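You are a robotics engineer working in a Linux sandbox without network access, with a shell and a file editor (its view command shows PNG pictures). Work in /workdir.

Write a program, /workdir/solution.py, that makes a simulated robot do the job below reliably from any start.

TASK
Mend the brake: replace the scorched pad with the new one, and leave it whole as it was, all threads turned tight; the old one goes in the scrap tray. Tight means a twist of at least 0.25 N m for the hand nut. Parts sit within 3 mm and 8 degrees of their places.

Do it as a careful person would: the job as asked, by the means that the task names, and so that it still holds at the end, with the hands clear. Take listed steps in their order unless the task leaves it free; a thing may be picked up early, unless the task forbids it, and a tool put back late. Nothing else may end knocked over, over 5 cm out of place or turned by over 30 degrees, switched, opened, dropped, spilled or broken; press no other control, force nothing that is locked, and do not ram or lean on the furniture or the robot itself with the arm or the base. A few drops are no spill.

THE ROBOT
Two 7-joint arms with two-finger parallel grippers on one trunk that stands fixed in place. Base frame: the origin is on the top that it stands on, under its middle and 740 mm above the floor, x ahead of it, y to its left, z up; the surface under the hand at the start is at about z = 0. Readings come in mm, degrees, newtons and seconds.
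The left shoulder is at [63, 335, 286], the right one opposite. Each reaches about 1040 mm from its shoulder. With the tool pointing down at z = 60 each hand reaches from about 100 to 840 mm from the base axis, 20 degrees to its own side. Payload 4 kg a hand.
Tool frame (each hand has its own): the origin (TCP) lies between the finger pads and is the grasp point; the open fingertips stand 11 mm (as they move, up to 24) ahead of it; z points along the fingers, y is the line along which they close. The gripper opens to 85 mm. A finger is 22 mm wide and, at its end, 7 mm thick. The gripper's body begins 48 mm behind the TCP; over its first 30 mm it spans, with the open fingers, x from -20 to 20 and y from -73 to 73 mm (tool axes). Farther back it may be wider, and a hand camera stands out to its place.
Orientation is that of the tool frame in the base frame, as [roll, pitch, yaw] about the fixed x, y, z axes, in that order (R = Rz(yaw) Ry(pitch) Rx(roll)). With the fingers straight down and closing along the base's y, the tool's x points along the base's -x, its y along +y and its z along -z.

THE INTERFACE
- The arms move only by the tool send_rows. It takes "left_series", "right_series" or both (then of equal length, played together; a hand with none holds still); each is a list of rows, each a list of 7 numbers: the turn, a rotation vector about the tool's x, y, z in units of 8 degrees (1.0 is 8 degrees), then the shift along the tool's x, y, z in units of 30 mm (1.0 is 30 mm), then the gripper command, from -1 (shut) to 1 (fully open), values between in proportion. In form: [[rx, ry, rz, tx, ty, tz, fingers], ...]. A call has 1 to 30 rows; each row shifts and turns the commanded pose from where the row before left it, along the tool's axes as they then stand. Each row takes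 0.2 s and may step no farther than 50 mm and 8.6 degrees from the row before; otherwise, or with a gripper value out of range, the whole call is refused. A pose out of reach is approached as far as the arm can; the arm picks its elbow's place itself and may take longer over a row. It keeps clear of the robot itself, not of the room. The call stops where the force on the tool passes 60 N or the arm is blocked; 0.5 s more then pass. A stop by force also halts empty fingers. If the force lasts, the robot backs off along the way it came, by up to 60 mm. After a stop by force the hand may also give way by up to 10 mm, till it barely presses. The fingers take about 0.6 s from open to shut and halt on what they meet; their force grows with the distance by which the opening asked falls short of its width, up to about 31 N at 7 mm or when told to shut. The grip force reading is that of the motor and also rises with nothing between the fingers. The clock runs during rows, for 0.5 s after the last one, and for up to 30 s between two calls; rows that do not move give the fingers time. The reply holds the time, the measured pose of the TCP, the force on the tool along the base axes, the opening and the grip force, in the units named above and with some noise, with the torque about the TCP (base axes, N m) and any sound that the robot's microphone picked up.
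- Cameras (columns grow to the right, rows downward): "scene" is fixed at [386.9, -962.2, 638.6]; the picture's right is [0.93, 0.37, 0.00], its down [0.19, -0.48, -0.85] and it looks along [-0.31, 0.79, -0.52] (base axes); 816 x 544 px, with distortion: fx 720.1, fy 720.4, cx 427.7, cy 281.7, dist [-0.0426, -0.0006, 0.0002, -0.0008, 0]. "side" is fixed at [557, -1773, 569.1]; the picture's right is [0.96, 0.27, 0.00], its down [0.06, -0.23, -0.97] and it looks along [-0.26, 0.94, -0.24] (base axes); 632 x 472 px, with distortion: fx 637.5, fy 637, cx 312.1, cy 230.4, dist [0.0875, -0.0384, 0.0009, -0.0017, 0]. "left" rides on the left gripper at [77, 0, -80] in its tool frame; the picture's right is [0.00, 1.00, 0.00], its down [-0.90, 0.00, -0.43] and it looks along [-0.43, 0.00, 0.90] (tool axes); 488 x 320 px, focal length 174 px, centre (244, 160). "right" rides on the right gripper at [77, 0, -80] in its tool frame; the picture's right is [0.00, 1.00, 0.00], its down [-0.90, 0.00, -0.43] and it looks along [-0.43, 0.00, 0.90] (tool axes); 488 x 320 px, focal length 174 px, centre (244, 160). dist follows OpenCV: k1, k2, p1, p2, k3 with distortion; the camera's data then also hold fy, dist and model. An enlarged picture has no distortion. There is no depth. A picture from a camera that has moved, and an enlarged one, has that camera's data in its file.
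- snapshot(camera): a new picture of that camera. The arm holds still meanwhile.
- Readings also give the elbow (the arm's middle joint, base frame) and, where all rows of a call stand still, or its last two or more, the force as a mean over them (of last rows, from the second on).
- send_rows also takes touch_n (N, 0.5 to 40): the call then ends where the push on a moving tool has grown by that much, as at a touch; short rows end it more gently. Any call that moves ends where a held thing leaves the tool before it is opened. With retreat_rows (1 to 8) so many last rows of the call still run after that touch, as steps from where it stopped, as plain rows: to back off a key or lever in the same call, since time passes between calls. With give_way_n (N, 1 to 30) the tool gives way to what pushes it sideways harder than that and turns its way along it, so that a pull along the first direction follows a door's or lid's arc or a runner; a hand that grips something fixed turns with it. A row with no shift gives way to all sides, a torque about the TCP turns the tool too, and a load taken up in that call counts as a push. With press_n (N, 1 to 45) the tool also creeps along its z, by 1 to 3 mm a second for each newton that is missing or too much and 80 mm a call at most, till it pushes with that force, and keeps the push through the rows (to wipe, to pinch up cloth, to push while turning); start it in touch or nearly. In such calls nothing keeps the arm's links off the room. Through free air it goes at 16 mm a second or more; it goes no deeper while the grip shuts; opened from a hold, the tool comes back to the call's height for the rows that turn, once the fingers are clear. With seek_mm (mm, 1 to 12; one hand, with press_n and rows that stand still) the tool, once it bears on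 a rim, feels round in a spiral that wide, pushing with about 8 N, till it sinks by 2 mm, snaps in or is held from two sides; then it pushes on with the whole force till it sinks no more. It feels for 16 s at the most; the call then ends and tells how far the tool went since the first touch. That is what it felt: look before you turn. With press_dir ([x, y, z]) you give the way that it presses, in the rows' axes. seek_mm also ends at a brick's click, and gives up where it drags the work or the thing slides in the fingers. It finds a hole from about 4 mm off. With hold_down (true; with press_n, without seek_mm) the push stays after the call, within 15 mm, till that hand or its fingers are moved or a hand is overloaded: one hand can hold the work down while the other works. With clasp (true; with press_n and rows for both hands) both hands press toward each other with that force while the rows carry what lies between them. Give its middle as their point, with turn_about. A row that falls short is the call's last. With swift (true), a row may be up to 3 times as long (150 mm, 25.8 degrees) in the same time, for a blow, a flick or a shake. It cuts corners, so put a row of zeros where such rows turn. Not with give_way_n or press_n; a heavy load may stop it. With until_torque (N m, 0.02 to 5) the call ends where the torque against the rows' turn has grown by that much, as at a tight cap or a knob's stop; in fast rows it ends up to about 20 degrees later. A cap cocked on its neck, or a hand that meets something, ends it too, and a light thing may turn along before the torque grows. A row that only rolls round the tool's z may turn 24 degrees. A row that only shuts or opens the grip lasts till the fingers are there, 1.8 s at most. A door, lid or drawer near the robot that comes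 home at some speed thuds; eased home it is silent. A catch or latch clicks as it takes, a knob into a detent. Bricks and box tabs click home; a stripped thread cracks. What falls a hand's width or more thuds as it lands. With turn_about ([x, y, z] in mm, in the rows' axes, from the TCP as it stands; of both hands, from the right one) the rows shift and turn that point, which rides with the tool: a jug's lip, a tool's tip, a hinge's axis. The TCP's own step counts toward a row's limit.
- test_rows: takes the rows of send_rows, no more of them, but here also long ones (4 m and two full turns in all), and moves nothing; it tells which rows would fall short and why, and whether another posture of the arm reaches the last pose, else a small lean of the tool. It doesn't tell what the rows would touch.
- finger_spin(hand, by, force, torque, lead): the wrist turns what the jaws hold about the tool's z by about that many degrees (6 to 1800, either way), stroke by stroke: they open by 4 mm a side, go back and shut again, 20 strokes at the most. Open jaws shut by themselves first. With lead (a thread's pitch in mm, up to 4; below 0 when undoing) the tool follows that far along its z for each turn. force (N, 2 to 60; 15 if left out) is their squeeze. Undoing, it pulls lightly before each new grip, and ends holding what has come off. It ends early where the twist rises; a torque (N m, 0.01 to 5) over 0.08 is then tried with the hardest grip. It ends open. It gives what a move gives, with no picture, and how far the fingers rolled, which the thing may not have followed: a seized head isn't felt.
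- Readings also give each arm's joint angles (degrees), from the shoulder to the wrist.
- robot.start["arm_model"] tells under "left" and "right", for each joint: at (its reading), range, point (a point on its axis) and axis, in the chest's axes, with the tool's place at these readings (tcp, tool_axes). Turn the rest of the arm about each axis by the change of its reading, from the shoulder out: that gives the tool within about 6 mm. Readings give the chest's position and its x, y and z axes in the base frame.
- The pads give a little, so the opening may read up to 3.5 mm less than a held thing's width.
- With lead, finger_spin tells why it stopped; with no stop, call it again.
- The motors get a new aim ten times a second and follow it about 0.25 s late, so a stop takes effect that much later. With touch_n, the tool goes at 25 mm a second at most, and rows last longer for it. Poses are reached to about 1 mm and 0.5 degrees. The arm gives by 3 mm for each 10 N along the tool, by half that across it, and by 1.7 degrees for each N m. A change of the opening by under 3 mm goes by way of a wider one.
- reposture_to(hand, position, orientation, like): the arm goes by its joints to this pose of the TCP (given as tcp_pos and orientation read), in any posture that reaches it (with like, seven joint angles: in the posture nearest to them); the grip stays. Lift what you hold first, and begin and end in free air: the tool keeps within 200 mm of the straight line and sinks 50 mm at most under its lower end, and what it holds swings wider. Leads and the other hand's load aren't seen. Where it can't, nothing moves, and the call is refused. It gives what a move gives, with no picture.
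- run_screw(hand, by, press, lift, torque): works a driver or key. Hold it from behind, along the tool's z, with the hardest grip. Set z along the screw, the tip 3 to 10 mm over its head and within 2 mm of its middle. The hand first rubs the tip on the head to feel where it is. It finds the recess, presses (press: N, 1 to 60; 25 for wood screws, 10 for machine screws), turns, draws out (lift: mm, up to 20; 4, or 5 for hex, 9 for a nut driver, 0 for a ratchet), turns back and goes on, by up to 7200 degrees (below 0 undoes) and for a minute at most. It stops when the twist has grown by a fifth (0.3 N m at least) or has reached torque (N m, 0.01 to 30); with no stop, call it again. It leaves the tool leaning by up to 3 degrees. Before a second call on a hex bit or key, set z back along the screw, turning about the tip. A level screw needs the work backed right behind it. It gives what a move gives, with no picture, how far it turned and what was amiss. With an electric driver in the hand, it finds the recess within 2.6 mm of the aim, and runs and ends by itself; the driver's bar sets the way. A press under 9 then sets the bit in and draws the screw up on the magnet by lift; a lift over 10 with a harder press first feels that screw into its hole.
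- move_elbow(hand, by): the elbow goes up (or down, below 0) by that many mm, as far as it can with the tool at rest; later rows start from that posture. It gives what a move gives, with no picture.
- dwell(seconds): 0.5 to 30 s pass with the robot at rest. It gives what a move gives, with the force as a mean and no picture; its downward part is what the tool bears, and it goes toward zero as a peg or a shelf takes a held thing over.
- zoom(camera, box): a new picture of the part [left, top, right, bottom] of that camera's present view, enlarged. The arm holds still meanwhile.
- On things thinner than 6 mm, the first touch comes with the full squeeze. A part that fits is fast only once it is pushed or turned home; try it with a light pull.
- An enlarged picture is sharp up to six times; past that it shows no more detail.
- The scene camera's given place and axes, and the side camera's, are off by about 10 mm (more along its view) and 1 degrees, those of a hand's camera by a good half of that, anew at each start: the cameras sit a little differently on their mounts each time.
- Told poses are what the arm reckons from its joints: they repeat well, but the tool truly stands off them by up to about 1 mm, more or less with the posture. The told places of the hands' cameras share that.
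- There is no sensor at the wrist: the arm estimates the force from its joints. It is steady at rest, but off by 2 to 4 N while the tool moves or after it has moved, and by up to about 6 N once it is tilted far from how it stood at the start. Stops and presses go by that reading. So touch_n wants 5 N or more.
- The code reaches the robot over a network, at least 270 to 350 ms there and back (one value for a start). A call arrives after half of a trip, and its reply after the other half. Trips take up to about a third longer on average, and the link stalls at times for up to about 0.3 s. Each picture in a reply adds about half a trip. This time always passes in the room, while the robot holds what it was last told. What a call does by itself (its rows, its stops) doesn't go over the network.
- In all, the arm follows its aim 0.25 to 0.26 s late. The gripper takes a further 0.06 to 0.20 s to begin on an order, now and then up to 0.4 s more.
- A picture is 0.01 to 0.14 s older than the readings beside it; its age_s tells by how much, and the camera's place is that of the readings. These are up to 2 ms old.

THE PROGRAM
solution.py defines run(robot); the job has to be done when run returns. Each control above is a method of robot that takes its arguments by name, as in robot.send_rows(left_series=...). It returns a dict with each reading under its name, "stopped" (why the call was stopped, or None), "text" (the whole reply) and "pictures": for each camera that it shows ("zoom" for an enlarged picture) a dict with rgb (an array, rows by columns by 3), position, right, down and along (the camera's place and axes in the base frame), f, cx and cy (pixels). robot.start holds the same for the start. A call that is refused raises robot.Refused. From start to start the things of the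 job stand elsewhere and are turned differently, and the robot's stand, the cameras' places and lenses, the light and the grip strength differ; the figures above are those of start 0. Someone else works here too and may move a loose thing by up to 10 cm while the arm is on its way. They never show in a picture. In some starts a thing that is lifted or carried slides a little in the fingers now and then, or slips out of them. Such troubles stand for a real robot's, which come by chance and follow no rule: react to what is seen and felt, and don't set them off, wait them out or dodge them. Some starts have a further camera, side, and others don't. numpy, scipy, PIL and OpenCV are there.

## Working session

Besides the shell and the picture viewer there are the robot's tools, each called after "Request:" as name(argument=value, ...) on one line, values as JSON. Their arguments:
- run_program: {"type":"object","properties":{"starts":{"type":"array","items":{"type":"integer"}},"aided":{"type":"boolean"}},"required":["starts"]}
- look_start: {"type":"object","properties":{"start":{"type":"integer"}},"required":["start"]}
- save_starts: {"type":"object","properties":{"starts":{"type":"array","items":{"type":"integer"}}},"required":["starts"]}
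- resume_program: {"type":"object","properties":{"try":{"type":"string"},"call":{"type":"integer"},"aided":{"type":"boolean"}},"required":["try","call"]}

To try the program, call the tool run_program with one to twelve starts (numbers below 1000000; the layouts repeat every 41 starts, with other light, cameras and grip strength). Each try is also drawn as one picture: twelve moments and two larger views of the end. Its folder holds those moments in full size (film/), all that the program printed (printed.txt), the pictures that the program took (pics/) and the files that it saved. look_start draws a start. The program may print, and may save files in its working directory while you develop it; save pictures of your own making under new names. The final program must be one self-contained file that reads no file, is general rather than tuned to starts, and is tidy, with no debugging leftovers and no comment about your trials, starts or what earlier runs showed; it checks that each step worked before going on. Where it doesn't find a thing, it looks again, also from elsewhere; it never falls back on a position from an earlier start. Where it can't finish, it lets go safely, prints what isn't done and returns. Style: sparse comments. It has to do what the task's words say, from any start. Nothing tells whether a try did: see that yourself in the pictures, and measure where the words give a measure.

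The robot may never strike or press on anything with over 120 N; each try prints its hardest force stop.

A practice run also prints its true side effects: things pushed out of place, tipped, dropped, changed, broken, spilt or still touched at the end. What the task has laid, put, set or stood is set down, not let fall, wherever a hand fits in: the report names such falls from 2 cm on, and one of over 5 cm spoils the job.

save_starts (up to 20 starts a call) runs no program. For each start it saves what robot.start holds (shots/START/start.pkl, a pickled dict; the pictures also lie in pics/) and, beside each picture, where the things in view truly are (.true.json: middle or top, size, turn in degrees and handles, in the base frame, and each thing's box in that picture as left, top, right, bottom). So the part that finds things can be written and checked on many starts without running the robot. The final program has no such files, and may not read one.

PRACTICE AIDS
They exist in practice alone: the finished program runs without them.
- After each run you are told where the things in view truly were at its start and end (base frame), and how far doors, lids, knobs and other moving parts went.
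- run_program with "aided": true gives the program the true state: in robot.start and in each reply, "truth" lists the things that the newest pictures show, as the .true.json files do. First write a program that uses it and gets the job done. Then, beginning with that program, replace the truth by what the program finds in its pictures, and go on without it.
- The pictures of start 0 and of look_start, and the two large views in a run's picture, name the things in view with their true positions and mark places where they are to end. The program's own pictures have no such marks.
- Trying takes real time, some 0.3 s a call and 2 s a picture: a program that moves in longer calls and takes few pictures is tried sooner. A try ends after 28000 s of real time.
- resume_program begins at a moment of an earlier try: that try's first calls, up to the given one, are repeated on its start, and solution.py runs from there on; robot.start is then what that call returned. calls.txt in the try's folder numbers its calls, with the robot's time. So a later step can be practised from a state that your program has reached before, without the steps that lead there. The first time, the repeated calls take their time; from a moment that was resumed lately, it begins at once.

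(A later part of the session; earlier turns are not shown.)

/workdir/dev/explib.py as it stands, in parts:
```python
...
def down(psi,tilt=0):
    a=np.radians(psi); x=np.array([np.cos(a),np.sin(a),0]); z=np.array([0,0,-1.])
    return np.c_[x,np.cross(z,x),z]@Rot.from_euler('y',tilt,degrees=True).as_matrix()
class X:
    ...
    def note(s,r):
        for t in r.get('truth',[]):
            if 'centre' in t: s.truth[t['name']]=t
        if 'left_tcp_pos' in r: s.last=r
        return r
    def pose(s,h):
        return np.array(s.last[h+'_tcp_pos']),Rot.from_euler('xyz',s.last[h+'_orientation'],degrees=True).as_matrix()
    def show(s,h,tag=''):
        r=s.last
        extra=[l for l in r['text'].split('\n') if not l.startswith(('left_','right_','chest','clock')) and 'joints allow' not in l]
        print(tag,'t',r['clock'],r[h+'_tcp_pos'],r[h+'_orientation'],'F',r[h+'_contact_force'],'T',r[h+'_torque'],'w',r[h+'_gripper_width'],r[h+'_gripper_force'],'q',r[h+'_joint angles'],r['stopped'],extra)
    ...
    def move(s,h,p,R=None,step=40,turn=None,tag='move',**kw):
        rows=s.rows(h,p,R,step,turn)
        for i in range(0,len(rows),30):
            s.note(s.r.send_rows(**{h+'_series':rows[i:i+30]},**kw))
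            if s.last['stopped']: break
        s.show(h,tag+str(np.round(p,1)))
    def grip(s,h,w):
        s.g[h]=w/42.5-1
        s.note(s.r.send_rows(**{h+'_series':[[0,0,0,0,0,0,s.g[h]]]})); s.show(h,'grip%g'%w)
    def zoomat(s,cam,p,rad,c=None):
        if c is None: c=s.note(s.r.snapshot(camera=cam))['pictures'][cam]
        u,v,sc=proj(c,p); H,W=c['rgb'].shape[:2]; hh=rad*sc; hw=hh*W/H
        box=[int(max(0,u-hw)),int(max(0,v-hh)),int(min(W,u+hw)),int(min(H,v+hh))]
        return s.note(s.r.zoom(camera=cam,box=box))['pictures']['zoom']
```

Request:
run_program(starts=[45], aided=true)

```text
start 45: the program ran to its end; ended at 290 s after 29 calls; force stops 0; side effects: fb nut is still touched; picture: runs/007_start45/film.png
truly, at the start (base frame, mm): new pad middle [368.0, -346.0, 10.0], turned 86.0 degrees; pad middle [243.0, -314.0, 32.0], turned -45.0 degrees; pad middle [255.0, -272.0, 32.0], turned -45.0 degrees; pressure plate middle [212.0, -283.0, 52.0], turned -45.0 degrees; brake spring middle [212.0, -283.0, 73.0], turned -45.0 degrees; thrust collar middle [212.0, -283.0, 88.0], turned -45.0 degrees; hand nut middle [212.0, -283.0, 102.0], turned -45.0 degrees; scorched pad middle [201.0, -325.0, 32.0], turned -45.0 degrees; scrap tray top [467.0, -453.0, 4.0], turned -45.0 degrees; leaflet middle [381.0, -88.0, 133.0], turned -29.0 degrees; scrap tray middle [467.0, -453.0, 15.0], turned -45.0 degrees
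truly, at the end (base frame, mm): new pad middle [368.0, -346.0, 10.0], turned 86.0 degrees; pad middle [243.0, -314.0, 32.0], turned -45.0 degrees; pad middle [255.0, -272.0, 32.0], turned -45.0 degrees; pressure plate middle [212.0, -283.0, 52.0], turned -45.0 degrees; brake spring middle [212.0, -283.0, 73.0], turned -45.0 degrees; thrust collar middle [212.0, -283.0, 88.0], turned -45.0 degrees; hand nut middle [212.0, -282.0, 118.0], turned -119.0 degrees; scorched pad middle [201.0, -325.0, 32.0], turned -45.0 degrees; scrap tray top [467.0, -453.0, 4.0], turned -45.0 degrees; leaflet middle [381.0, -88.0, 133.0], turned -29.0 degrees; scrap tray middle [467.0, -453.0, 15.0], turned -45.0 degrees
[ 212. -283.  230.] t 14.8 [212.8, -282.6, 229.6] [179.8, 0.1, -60.0] F [0.7, -1.4, -0.7] T [0.2, 0.08, 0.0] w 85.1 0.0 q [81.3, 49.2, 15.6, 45.4, -12.0, 86.6, -10.2] None []
move[ 212. -283.  140.] t 17.3 [212.2, -283.4, 140.4] [-179.7, 0.2, -60.0] F [0.6, 1.3, 0.8] T [-0.06, 0.23, -0.12] w 85.1 0.0 q [82.7, 52.7, 16.3, 55.2, -13.2, 74.0, -8.9] None []
grip60 t 19.6 [212.2, -283.1, 140.4] [-179.7, 0.2, -59.9] F [0.3, 1.8, -1.1] T [0.0, 0.23, 0.05] w 60.4 0.1 q [82.7, 52.6, 16.3, 55.3, -13.1, 73.9, -8.9] None []
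move[ 212. -283.  117.] t 21.0 [211.4, -283.3, 116.6] [179.8, -0.1, -59.9] F [1.0, 3.1, 0.9] T [-0.49, 0.37, 0.26] w 60.4 0.0 q [82.5, 53.5, 15.6, 57.9, -13.6, 70.0, -8.4] None []
move[ 212. -283.  117.] t 22.1 [212.1, -282.0, 116.9] [179.8, -0.1, -59.9] F [0.9, 0.9, 1.1] T [-0.16, 0.25, 0.22] w 60.4 0.0 q [82.5, 53.3, 15.6, 58.4, -13.5, 69.7, -8.3] None []
grip0 t 24.0 [211.6, -282.4, 117.5] [-179.8, -0.2, -59.9] F [-1.9, -0.8, -0.1] T [0.25, -0.17, -0.2] w 42.2 30.8 q [82.8, 53.3, 15.9, 58.2, -13.3, 69.9, -8.6] None []
spin t 99.0 [211.4, -282.5, 121.1] [-179.4, 0.2, -60.1] F [0.8, 0.3, 2.1] T [0.06, 0.3, 0.07] w 61.6 0.2 q [74.8, 53.4, -3.5, 56.5, 3.5, 70.5, -18.0] None ['fingers rolled: -720.0', 'strokes: 6']
{'name': 'hand nut', 'centre': [212.0, -283.0, 105.0], 'size': [42.0, 41.0, 18.0], 'yaw': -45.0, 'tilt': 0, 'foot_top_z': [96.0, 114.0]}
spin t 161.8 [212.1, -283.2, 123.9] [179.9, -0.3, 100.5] F [-1.2, -0.1, -0.2] T [0.14, 0.2, 0.09] w 61.6 0.1 q [86.9, 54.5, 26.6, 57.0, -22.2, 73.2, -164.3] None ['fingers rolled: -700.0', 'strokes: 5']
{'name': 'hand nut', 'centre': [212.0, -283.0, 108.0], 'size': [42.0, 41.0, 18.0], 'yaw': -64.0, 'tilt': 0, 'foot_top_z': [99.0, 117.0]}
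spin t 234.0 [212.2, -283.3, 127.5] [-179.5, -0.5, 100.8] F [0.5, 0.6, -0.1] T [-0.05, 0.31, -0.04] w 61.6 0.0 q [85.8, 54.2, 24.8, 56.3, -21.2, 73.8, -165.1] None ['fingers rolled: -720.0', 'strokes: 5']
{'name': 'hand nut', 'centre': [212.0, -283.0, 111.0], 'size': [42.0, 41.0, 18.0], 'yaw': -64.0, 'tilt': 0, 'foot_top_z': [102.0, 120.0]}
spin t 289.2 [212.0, -282.8, 134.2] [179.9, -0.4, 101.0] F [0.1, -0.6, 0.6] T [0.35, 0.22, 0.03] w 42.2 30.8 q [86.2, 53.7, 25.1, 56.1, -20.6, 74.3, -165.7] it has come off its thread and is still held ['fingers rolled: -360.0', 'strokes: 6', 'stopped: it has come off its thread and is still held']
{'name': 'hand nut', 'centre': [212.0, -282.0, 118.0], 'size': [42.0, 41.0, 18.0], 'yaw': -119.0, 'tilt': 0, 'foot_top_z': [108.0, 127.0]}
```

```bash
cd /workdir; d=$(ls -d runs/* | tail -1); echo $d; cat $d/printed.txt; ls $d/pics/*.png
```

```text
runs/007_start45
move[ 348.7 -521.2  394.6] t 3.6 [348.9, -521.2, 394.7] [180.0, -0.1, -89.6] F [0.0, 0.2, -0.4] T [-0.2, 0.1, -0.05] w 85.1 0.1 q [-18.0, 4.0, 17.3, 86.3, -1.2, 89.8, -54.4] None []
move[ 300 -620  350] t 5.8 [298.8, -620.4, 350.1] [180.0, 0.1, -90.2] F [0.3, -0.3, -1.0] T [-0.09, 0.17, -0.04] w 85.1 0.1 q [-29.9, 8.9, 25.2, 89.5, -3.9, 82.6, -34.9] None []
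move[450 -60 380] t 7.9 [449.3, -60.3, 380.4] [-179.9, 0.2, 179.9] F [-1.5, 0.2, 0.3] T [0.2, -0.06, -0.1] w 85.1 0.0 q [43.9, 35.1, -2.8, 44.0, 1.8, 100.7, 134.2] None []
move[ 212. -283.  330.] t 10.6 [212.3, -283.5, 328.6] [180.0, 0.1, -150.0] F [-0.5, 1.0, -1.2] T [-0.06, 0.08, -0.08] w 85.1 0.1 q [76.1, 52.3, 0.4, 20.2, -0.3, 107.6, 74.1] None []
move[ 212. -283.  230.] t 13.8 [212.2, -282.9, 231.1] [179.8, 0.0, -60.0] F [-1.1, -1.1, -0.7] T [0.22, 0.11, -0.01] w 85.1 0.1 q [81.3, 49.1, 15.6, 45.3, -12.0, 86.7, -10.2] None []
move[ 212. -283.  230.] t 14.8 [212.8, -282.6, 229.6] [179.8, 0.1, -60.0] F [0.7, -1.4, -0.7] T [0.2, 0.08, 0.0] w 85.1 0.0 q [81.3, 49.2, 15.6, 45.4, -12.0, 86.6, -10.2] None []
move[ 212. -283.  140.] t 17.3 [212.2, -283.4, 140.4] [-179.7, 0.2, -60.0] F [0.6, 1.3, 0.8] T [-0.06, 0.23, -0.12] w 85.1 0.0 q [82.7, 52.7, 16.3, 55.2, -13.2, 74.0, -8.9] None []
grip60 t 19.6 [212.2, -283.1, 140.4] [-179.7, 0.2, -59.9] F [0.3, 1.8, -1.1] T [0.0, 0.23, 0.05] w 60.4 0.1 q [82.7, 52.6, 16.3, 55.3, -13.1, 73.9, -8.9] None []
move[ 212. -283.  117.] t 21.0 [211.4, -283.3, 116.6] [179.8, -0.1, -59.9] F [1.0, 3.1, 0.9] T [-0.49, 0.37, 0.26] w 60.4 0.0 q [82.5, 53.5, 15.6, 57.9, -13.6, 70.0, -8.4] None []
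move[ 212. -283.  117.] t 22.1 [212.1, -282.0, 116.9] [179.8, -0.1, -59.9] F [0.9, 0.9, 1.1] T [-0.16, 0.25, 0.22] w 60.4 0.0 q [82.5, 53.3, 15.6, 58.4, -13.5, 69.7, -8.3] None []
grip0 t 24.0 [211.6, -282.4, 117.5] [-179.8, -0.2, -59.9] F [-1.9, -0.8, -0.1] T [0.25, -0.17, -0.2] w 42.2 30.8 q [82.8, 53.3, 15.9, 58.2, -13.3, 69.9, -8.6] None []
spin t 99.0 [211.4, -282.5, 121.1] [-179.4, 0.2, -60.1] F [0.8, 0.3, 2.1] T [0.06, 0.3, 0.07] w 61.6 0.2 q [74.8, 53.4, -3.5, 56.5, 3.5, 70.5, -18.0] None ['fingers rolled: -720.0', 'strokes: 6']
{'name': 'hand nut', 'centre': [212.0, -283.0, 105.0], 'size': [42.0, 41.0, 18.0], 'yaw': -45.0, 'tilt': 0, 'foot_top_z': [96.0, 114.0]}
spin t 161.8 [212.1, -283.2, 123.9] [179.9, -0.3, 100.5] F [-1.2, -0.1, -0.2] T [0.14, 0.2, 0.09] w 61.6 0.1 q [86.9, 54.5, 26.6, 57.0, -22.2, 73.2, -164.3] None ['fingers rolled: -700.0', 'strokes: 5']
{'name': 'hand nut', 'centre': [212.0, -283.0, 108.0], 'size': [42.0, 41.0, 18.0], 'yaw': -64.0, 'tilt': 0, 'foot_top_z': [99.0, 117.0]}
spin t 234.0 [212.2, -283.3, 127.5] [-179.5, -0.5, 100.8] F [0.5, 0.6, -0.1] T [-0.05, 0.31, -0.04] w 61.6 0.0 q [85.8, 54.2, 24.8, 56.3, -21.2, 73.8, -165.1] None ['fingers rolled: -720.0', 'strokes: 5']
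{'name': 'hand nut', 'centre': [212.0, -283.0, 111.0], 'size': [42.0, 41.0, 18.0], 'yaw': -64.0, 'tilt': 0, 'foot_top_z': [102.0, 120.0]}
spin t 289.2 [212.0, -282.8, 134.2] [179.9, -0.4, 101.0] F [0.1, -0.6, 0.6] T [0.35, 0.22, 0.03] w 42.2 30.8 q [86.2, 53.7, 25.1, 56.1, -20.6, 74.3, -165.7] it has come off its thread and is still held ['fingers rolled: -360.0', 'strokes: 6', 'stopped: it has come off its thread and is still held']
{'name': 'hand nut', 'centre': [212.0, -282.0, 118.0], 'size': [42.0, 41.0, 18.0], 'yaw': -119.0, 'tilt': 0, 'foot_top_z': [108.0, 127.0]}
runs/007_start45/pics/000_left.png
runs/007_start45/pics/000_right.png
runs/007_start45/pics/000_scene.png
runs/007_start45/pics/000_side.png
runs/007_start45/pics/001_zoom.png
runs/007_start45/pics/003_zoom.png
runs/007_start45/pics/006_zoom.png
runs/007_start45/pics/012_left.png
runs/007_start45/pics/013_zoom.png
runs/007_start45/pics/015_left.png
runs/007_start45/pics/016_zoom.png
runs/007_start45/pics/022_left.png
runs/007_start45/pics/023_zoom.png
runs/007_start45/pics/025_zoom.png
runs/007_start45/pics/028_zoom.png
runs/007_start45/pics/031_zoom.png
runs/007_start45/pics/034_zoom.png
runs/007_start45/pics/037_zoom.png
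```

```bash
cd /workdir; cat > dev/tile.py <<'E'
import sys,cv2,numpy as np
out,cols,w=sys.argv[1],int(sys.argv[2]),int(sys.argv[3]); ims=[]
for f in sys.argv[4:]:
    im=cv2.imread(f); h=w*2//3
    s=min(w/im.shape[1],h/im.shape[0]); im=cv2.resize(im,None,fx=s,fy=s,interpolation=cv2.INTER_AREA if s<1 else cv2.INTER_CUBIC)
    c=np.zeros((h,w,3),np.uint8); c[:im.shape[0],:im.shape[1]]=im[:h,:w]
    cv2.putText(c,f.split('/')[-1][:-4],(4,16),0,0.5,(0,255,255),1); ims.append(c)
while len(ims)%cols: ims.append(ims[0]*0)
cv2.imwrite(out,np.vstack([np.hstack(ims[i:i+cols]) for i in range(0,len(ims),cols)]))
E
d=runs/007_start45/pics; python3 dev/tile.py pics/t.png 3 560 $d/001_zoom.png $d/003_zoom.png $d/006_zoom.png $d/012_left.png $d/013_zoom.png $d/015_left.png $d/016_zoom.png $d/022_left.png $d/023_zoom.png $d/025_zoom.png $d/034_zoom.png $d/037_zoom.png
```

```text
(no output)
```

View /workdir/pics/t.png

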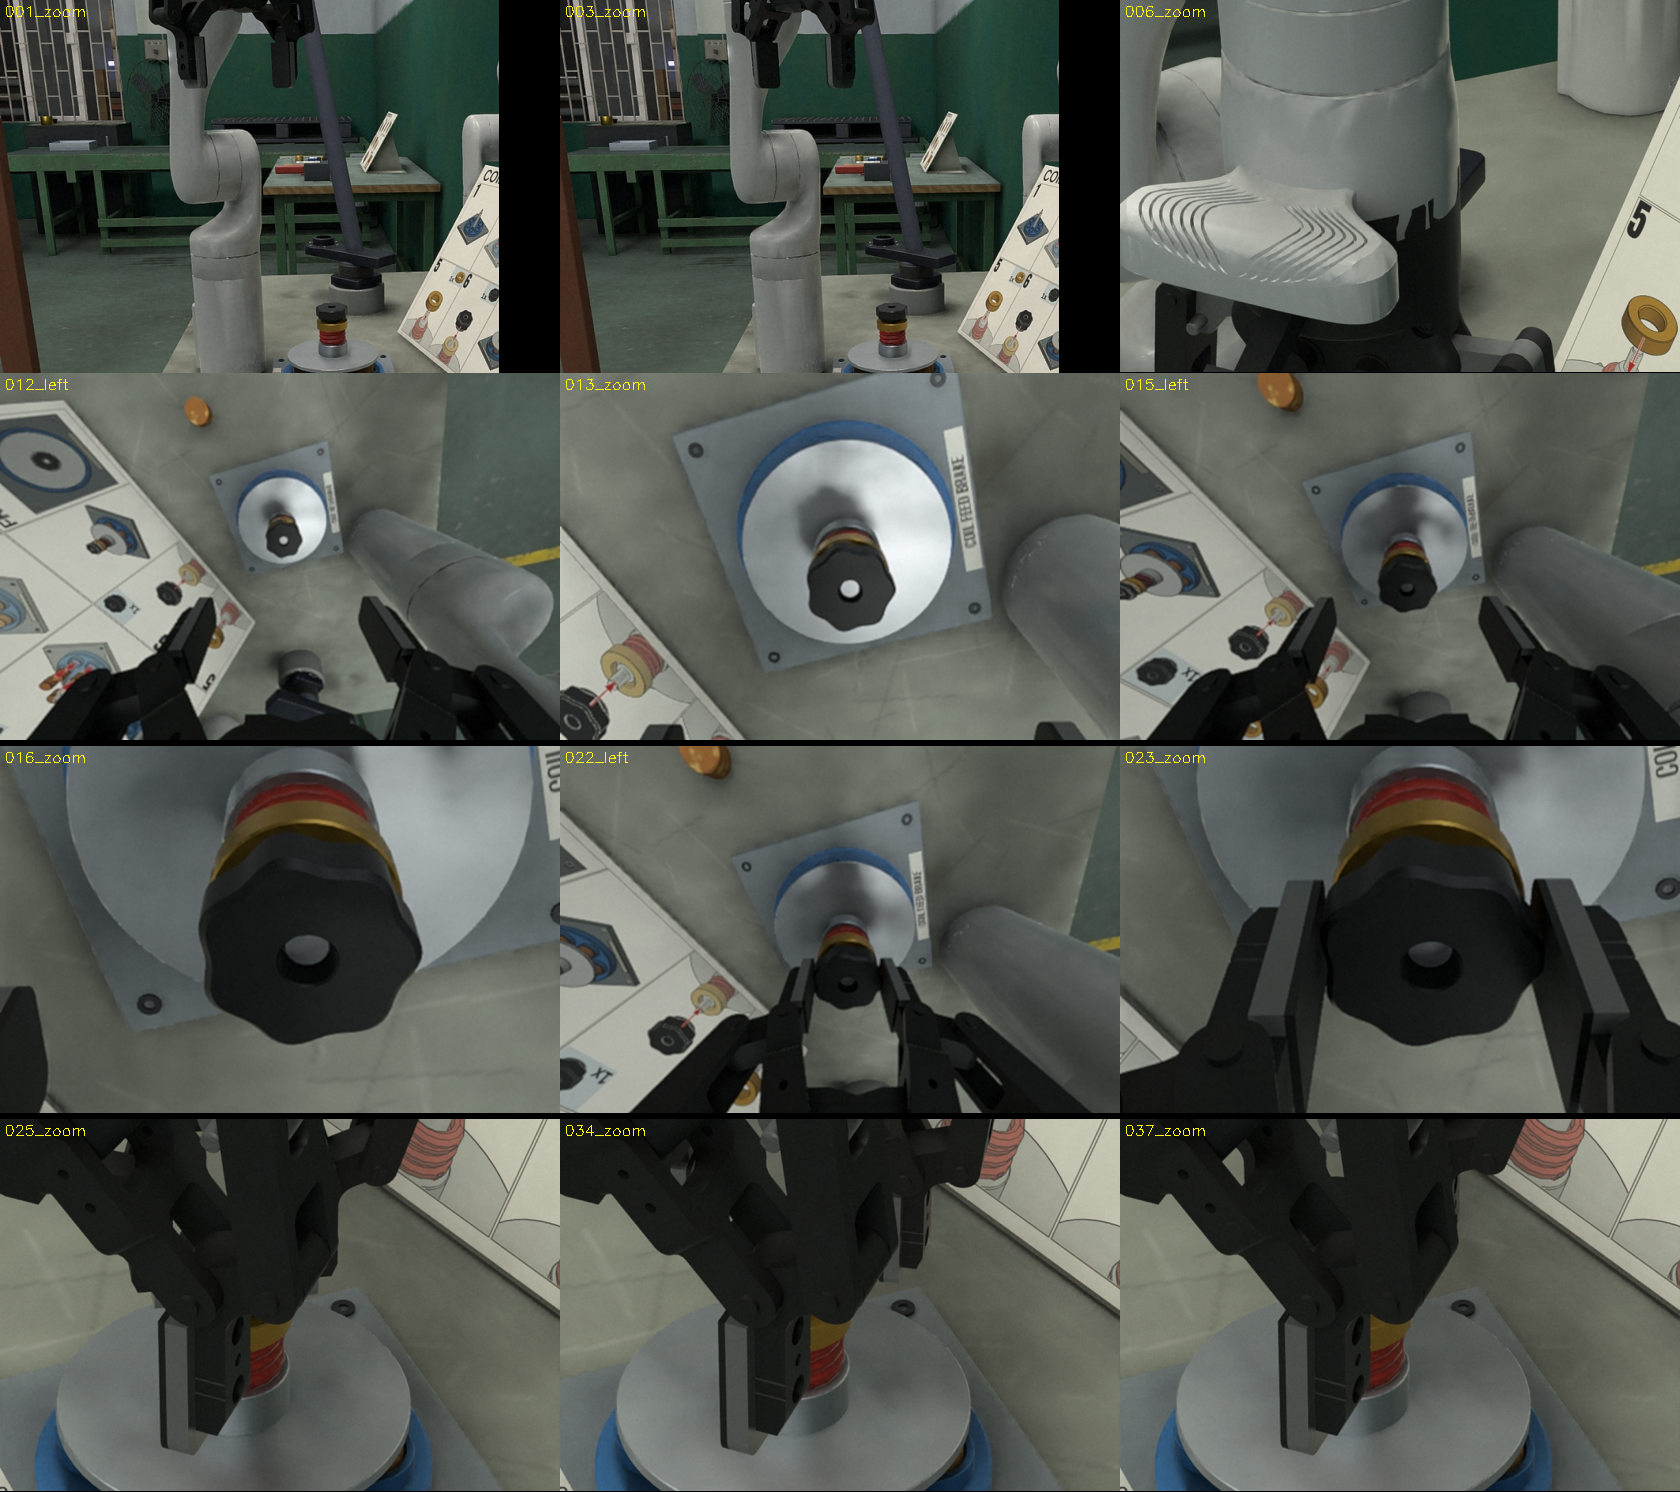

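```bash
cd /workdir; cat > dev/e2.py <<'E'
def cam(x,h):
    p,R=x.pose(h)
    return dict(position=p+R@[77,0,-80],right=R@[0,1,0],down=R@[-.9027,0,-.4304],along=R@[-.4304,0,.9027],f=173.5,cx=244,cy=160,rgb=np.zeros((320,488)))
def look(x,h,p,rad,name=None):
    x.zoomat(h,p,rad,cam(x,h))
    if name: print('   truth',x.truth[name])
def send(x,h,rows,tag,**kw):
    x.note(x.r.send_rows(**{h+'_series':[[float(v) for v in r] for r in rows]},**kw)); x.show(h,tag)
def G(w): return w/42.5-1
def run(robot):
    x=X(robot); h='left'
    c=np.array([212.2,-282.8,0]); Z=lambda z:np.array([0,0,z])
    x.move('right',[300,-620,350],down(180))
    x.move(h,[450,-60,380],down(180))
    x.move(h,[200,-150,330],down(180)); x.note(robot.snapshot(camera=h))
    for i in range(3): send(x,h,[[0,0,0,0,0,0,1]],'zero')
    for i in range(5): send(x,h,[[0,0,0,0.01,0,0,1]],'+0.3x')
    x.move(h,c+Z(200),down(-120)); look(x,h,c+Z(40),100,'hand nut')
    x.move(h,c+Z(170),down(-30)); look(x,h,c+Z(40),100)
    x.move(h,c+Z(170),down(60)); look(x,h,c+Z(40),100)
    x.g[h]=G(56)
    x.move(h,c+Z(130),down(20));x.move(h,c+Z(117),down(20),step=10)
    # own strokes: tool z is down, undoing is a negative turn about it
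    x.g[h]=G(56); x.move(h,c+Z(117),down(-60)); x.move(h,c+Z(117),down(-140))
    for k in range(15):
        send(x,h,[[0,0,0,0,0,0,-1]]+[[0,0,-22.5/8,0,0,-1.5*22.5/360/30,-1]]*8,'undo%d'%k)
        if k>=10:
            send(x,h,[[0,0,0,0,0,-2/30,-1]]*2+[[0,0,0,0,0,0,-1]]*3,'pull')
            if abs(x.last[h+'_contact_force'][2])<5: break
            send(x,h,[[0,0,0,0,0,2/30,-1]]*2,'back')
        send(x,h,[[0,0,0,0,0,0,G(54)]]+[[0,0,22.5/8,0,0,0,G(54)]]*8,'ret')
    x.g[h]=-1
    x.move(h,c+Z(150),None,step=10); look(x,h,c+Z(130),35,'hand nut')
    x.move(h,c+Z(150),down(-40));x.move(h,c+Z(150),down(-119))
    spots={'hand nut':([345,-245],24,42),'thrust collar':([400,-275],24,40),'brake spring':([110,-60],25.5,35),'pressure plate':([95,-160],30,38)}
    base={'hand nut':93,'thrust collar':83,'brake spring':63,'pressure plate':42}
    for n,(xy,zt,w) in spots.items():
        if n!='hand nut':
            x.g[h]=G(w+16)
            x.move(h,c+Z(150),down(-119)); look(x,h,c+Z(base[n]+10),40,n)
            x.move(h,c+Z(base[n]+zt),down(-119),step=15); x.grip(h,0); look(x,h,c+Z(base[n]+10),35)
            x.move(h,c+Z(125+zt),down(-119),step=12); look(x,h,c+Z(135),35 if n!='pressure plate' else 65,n)
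        p=np.array([*xy,0.])
        x.move(h,p+Z(125+zt),down(-119)); x.move(h,p+Z(zt+8),down(-119)); look(x,h,p+Z(18),35 if n!='pressure plate' else 65,n)
        x.move(h,p+Z(zt-3),down(-119),step=3,touch_n=6)
        x.grip(h,w+16)
        x.move(h,p+Z(90),down(-119)); look(x,h,p+Z(10),45 if n!='pressure plate' else 80,n)
        x.move(h,p+Z(150),down(-119))
    x.g[h]=1
    x.move(h,c+Z(150),down(-119)); look(x,h,c+Z(40),90,'scorched pad'); look(x,h,c+Z(90),40)
    x.move(h,c+Z(150),down(-30)); look(x,h,c+Z(40),90)
    x.move(h,[300,-300,220],down(-119)); x.note(robot.snapshot(camera=h))
    x.zoomat('scene',c+Z(60),70,robot.start['pictures']['scene'])
    x.zoomat('side',c+Z(60),70,robot.start['pictures']['side'])
    for t in x.truth.values(): print(t)
E
cat dev/explib.py dev/e2.py > solution.py
```

```text
(no output)
```

Request:
run_program(starts=[4,45], aided=true)

```text
start 4: the program ran to its end; ended at 227 s after 115 calls; force stops 0; side effects: none; picture: runs/008_start4/film.png
truly, at the start (base frame, mm): new pad middle [368.0, -346.0, 10.0], turned 86.0 degrees; pad middle [243.0, -314.0, 32.0], turned -45.0 degrees; pad middle [255.0, -271.0, 32.0], turned -45.0 degrees; pressure plate middle [212.0, -283.0, 52.0], turned -45.0 degrees; brake spring middle [212.0, -283.0, 73.0], turned -45.0 degrees; thrust collar middle [212.0, -283.0, 88.0], turned -45.0 degrees; hand nut middle [212.0, -283.0, 102.0], turned -45.0 degrees; scorched pad middle [201.0, -325.0, 32.0], turned -45.0 degrees; scrap tray top [467.0, -453.0, 4.0], turned -45.0 degrees; leaflet middle [381.0, -88.0, 133.0], turned -29.0 degrees; scrap tray middle [467.0, -453.0, 15.0], turned -45.0 degrees
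truly, at the end (base frame, mm): new pad middle [368.0, -346.0, 10.0], turned 86.0 degrees; pad middle [243.0, -314.0, 32.0], turned -45.0 degrees; pad middle [255.0, -271.0, 32.0], turned -45.0 degrees; pad middle [223.0, -240.0, 32.0], turned -45.0 degrees; pad middle [182.0, -252.0, 32.0], turned -60.0 degrees; pad middle [170.0, -294.0, 32.0], turned -44.0 degrees; pressure plate middle [119.0, -222.0, 31.0], turned -67.0 degrees; brake spring middle [110.0, -59.0, 10.0], turned -45.0 degrees; thrust collar middle [400.0, -276.0, 5.0], turned -46.0 degrees; hand nut middle [344.0, -244.0, 9.0], turned 164.0 degrees; scorched pad middle [201.0, -325.0, 32.0], turned -45.0 degrees; scrap tray top [467.0, -453.0, 4.0], turned -45.0 degrees; leaflet middle [381.0, -88.0, 133.0], turned -29.0 degrees; scrap tray middle [467.0, -453.0, 15.0], turned -45.0 degrees
e arm can: row 1 (row 1: the arm would meet the other arm; short by 33.0 mm and 0.0 degrees)']
   truth {'name': 'pressure plate', 'centre': [119.0, -222.0, 31.0], 'size': [120.0, 120.0, 21.0], 'yaw': -67.0, 'tilt': 21, 'foot_top_z': [-9.0, 71.0]}
move[  95. -160.  150.] t 216.5 [175.2, -243.3, 151.1] [179.8, -0.1, -119.1] F [0.7, 0.0, 1.1] T [-0.07, -0.03, -0.01] w 54.0 0.2 q [94.7, 47.3, 33.4, 69.4, -25.7, 70.5, 57.7] None ['left hand out of reach, approached as far as the arm can: row 1 (row 1: the arm would meet the other arm; short by 39.0 mm and 0.0 degrees)']
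move[ 212.2 -282.8  150. ] t 217.9 [212.4, -282.6, 149.6] [-179.8, 0.3, -119.2] F [0.4, -0.1, 1.2] T [-0.09, 0.03, 0.06] w 84.8 0.0 q [89.6, 53.9, 34.1, 55.6, -27.3, 77.3, 57.8] None []
   truth {'name': 'scorched pad', 'centre': [201.0, -325.0, 32.0], 'size': [28.0, 28.0, 20.0], 'yaw': -45.0, 'tilt': 0, 'foot_top_z': [22.0, 42.0]}
move[ 212.2 -282.8  150. ] t 222.1 [211.8, -283.1, 149.4] [179.8, 0.0, -29.8] F [1.2, 0.8, 1.5] T [-0.18, 0.11, 0.07] w 84.8 0.1 q [95.0, 57.3, 50.4, 56.2, -41.1, 81.5, -24.8] None []
move[ 300 -300  220] t 225.8 [299.8, -299.6, 220.2] [-179.7, -0.1, -119.0] F [0.3, -0.4, 0.8] T [0.0, -0.06, -0.02] w 84.8 0.1 q [76.2, 59.3, 33.2, 28.0, -28.2, 96.2, 57.9] None []
{'name': 'new pad', 'centre': [368.0, -346.0, 10.0], 'size': [28.0, 28.0, 20.0], 'yaw': 86.0, 'tilt': 0, 'foot_top_z': [0.0, 20.0]}
{'name': 'pad', 'centre': [170.0, -294.0, 32.0], 'size': [28.0, 28.0, 20.0], 'yaw': -44.0, 'tilt': 0, 'foot_top_z': [22.0, 42.0]}
{'name': 'pressure plate', 'centre': [119.0, -222.0, 31.0], 'size': [120.0, 120.0, 21.0], 'yaw': -67.0, 'tilt': 21, 'foot_top_z': [-9.0, 71.0]}
{'name': 'brake spring', 'centre': [110.0, -59.0, 10.0], 'size': [35.0, 33.0, 20.0], 'yaw': -45.0, 'tilt': 0, 'foot_top_z': [0.0, 20.0]}
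{'name': 'thrust collar', 'centre': [400.0, -276.0, 5.0], 'size': [40.0, 38.0, 10.0], 'yaw': -46.0, 'tilt': 0, 'foot_top_z': [0.0, 10.0]}
{'name': 'hand nut', 'centre': [344.0, -244.0, 9.0], 'size': [42.0, 41.0, 18.0], 'yaw': 164.0, 'tilt': 0, 'foot_top_z': [0.0, 18.0]}
{'name': 'scorched pad', 'centre': [201.0, -325.0, 32.0], 'size': [28.0, 28.0, 20.0], 'yaw': -45.0, 'tilt': 0, 'foot_top_z': [22.0, 42.0]}
{'name': 'leaflet', 'centre': [381.0, -88.0, 133.0], 'size': [420.0, 193.0, 265.0], 'yaw': -29.0, 'tilt': 0, 'foot_top_z': [0.0, 265.0]}
{'name': 'scrap tray', 'centre': [467.0, -453.0, 15.0], 'size': [120.0, 100.0, 30.0], 'yaw': -45.0, 'tilt': 0, 'foot_top_z': [0.0, 30.0]}

start 45: the program ran to its end; ended at 224 s after 120 calls; force stops 0; side effects: none; picture: runs/008_start45/film.png
truly, at the start (base frame, mm): new pad middle [368.0, -346.0, 10.0], turned 86.0 degrees; pad middle [243.0, -314.0, 32.0], turned -45.0 degrees; pad middle [255.0, -272.0, 32.0], turned -45.0 degrees; pressure plate middle [212.0, -283.0, 52.0], turned -45.0 degrees; brake spring middle [212.0, -283.0, 73.0], turned -45.0 degrees; thrust collar middle [212.0, -283.0, 88.0], turned -45.0 degrees; hand nut middle [212.0, -283.0, 102.0], turned -45.0 degrees; scorched pad middle [201.0, -325.0, 32.0], turned -45.0 degrees; scrap tray top [467.0, -453.0, 4.0], turned -45.0 degrees; leaflet middle [381.0, -88.0, 133.0], turned -29.0 degrees; scrap tray middle [467.0, -453.0, 15.0], turned -45.0 degrees
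truly, at the end (base frame, mm): new pad middle [368.0, -346.0, 10.0], turned 86.0 degrees; pad middle [243.0, -314.0, 32.0], turned -45.0 degrees; pad middle [255.0, -272.0, 32.0], turned -45.0 degrees; pad middle [224.0, -240.0, 32.0], turned -45.0 degrees; pad middle [181.0, -252.0, 32.0], turned -38.0 degrees; pad middle [170.0, -294.0, 32.0], turned -45.0 degrees; pressure plate middle [107.0, -150.0, 11.0], turned 119.0 degrees; brake spring middle [110.0, -60.0, 10.0], turned -45.0 degrees; thrust collar middle [401.0, -275.0, 5.0], turned -45.0 degrees; hand nut middle [346.0, -244.0, 9.0], turned -19.0 degrees; scorched pad middle [201.0, -326.0, 32.0], turned -45.0 degrees; scrap tray top [467.0, -453.0, 4.0], turned -45.0 degrees; leaflet middle [381.0, -88.0, 133.0], turned -29.0 degrees; scrap tray middle [467.0, -453.0, 15.0], turned -45.0 degrees
the arm can: row 1 (row 1: the arm would meet the other arm; short by 37.0 mm and 0.0 degrees)']
   truth {'name': 'pressure plate', 'centre': [107.0, -150.0, 11.0], 'size': [120.0, 120.0, 21.0], 'yaw': 119.0, 'tilt': 180, 'foot_top_z': [0.0, 21.0]}
move[  95. -160.  150.] t 212.3 [188.1, -257.1, 154.7] [179.9, 0.1, -119.1] F [-0.8, 0.2, -1.4] T [-0.03, -0.02, 0.18] w 54.0 0.0 q [94.5, 50.0, 37.5, 64.6, -28.9, 74.2, 59.4] None ['left hand out of reach, approached as far as the arm can: row 1 (row 1: the arm would meet the other arm; short by 34.0 mm and 0.0 degrees)']
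move[ 212.2 -282.8  150. ] t 213.8 [211.9, -282.4, 149.9] [-179.8, 0.0, -119.1] F [-0.7, -1.0, -0.6] T [0.09, 0.1, 0.15] w 84.7 0.0 q [90.4, 54.1, 36.4, 56.0, -29.4, 77.6, 58.9] None []
   truth {'name': 'scorched pad', 'centre': [201.0, -326.0, 32.0], 'size': [28.0, 28.0, 20.0], 'yaw': -45.0, 'tilt': 0, 'foot_top_z': [22.0, 42.0]}
move[ 212.2 -282.8  150. ] t 218.2 [211.7, -282.8, 149.9] [179.9, -0.2, -29.9] F [0.3, 1.1, 0.1] T [-0.05, 0.15, -0.01] w 84.7 0.1 q [95.8, 57.8, 52.6, 56.4, -42.6, 82.1, -24.1] None []
move[ 300 -300  220] t 221.9 [300.3, -300.1, 219.5] [179.7, 0.0, -119.2] F [0.4, 2.4, 0.9] T [-0.33, 0.17, 0.0] w 84.7 0.1 q [76.1, 60.6, 36.7, 25.9, -31.8, 98.2, 58.3] None []
{'name': 'new pad', 'centre': [368.0, -346.0, 10.0], 'size': [28.0, 28.0, 20.0], 'yaw': 86.0, 'tilt': 0, 'foot_top_z': [0.0, 20.0]}
{'name': 'pad', 'centre': [170.0, -294.0, 32.0], 'size': [28.0, 28.0, 20.0], 'yaw': -45.0, 'tilt': 0, 'foot_top_z': [22.0, 42.0]}
{'name': 'pressure plate', 'centre': [107.0, -150.0, 11.0], 'size': [120.0, 120.0, 21.0], 'yaw': 119.0, 'tilt': 180, 'foot_top_z': [0.0, 21.0]}
{'name': 'brake spring', 'centre': [110.0, -60.0, 10.0], 'size': [35.0, 33.0, 20.0], 'yaw': -45.0, 'tilt': 0, 'foot_top_z': [0.0, 20.0]}
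{'name': 'thrust collar', 'centre': [401.0, -275.0, 5.0], 'size': [40.0, 38.0, 10.0], 'yaw': -45.0, 'tilt': 0, 'foot_top_z': [0.0, 10.0]}
{'name': 'hand nut', 'centre': [346.0, -244.0, 9.0], 'size': [42.0, 41.0, 18.0], 'yaw': -19.0, 'tilt': 0, 'foot_top_z': [0.0, 18.0]}
{'name': 'scorched pad', 'centre': [201.0, -326.0, 32.0], 'size': [28.0, 28.0, 20.0], 'yaw': -45.0, 'tilt': 0, 'foot_top_z': [22.0, 42.0]}
{'name': 'leaflet', 'centre': [381.0, -88.0, 133.0], 'size': [420.0, 193.0, 265.0], 'yaw': -29.0, 'tilt': 0, 'foot_top_z': [0.0, 265.0]}
{'name': 'scrap tray', 'centre': [467.0, -453.0, 15.0], 'size': [120.0, 100.0, 30.0], 'yaw': -45.0, 'tilt': 0, 'foot_top_z': [0.0, 30.0]}
```

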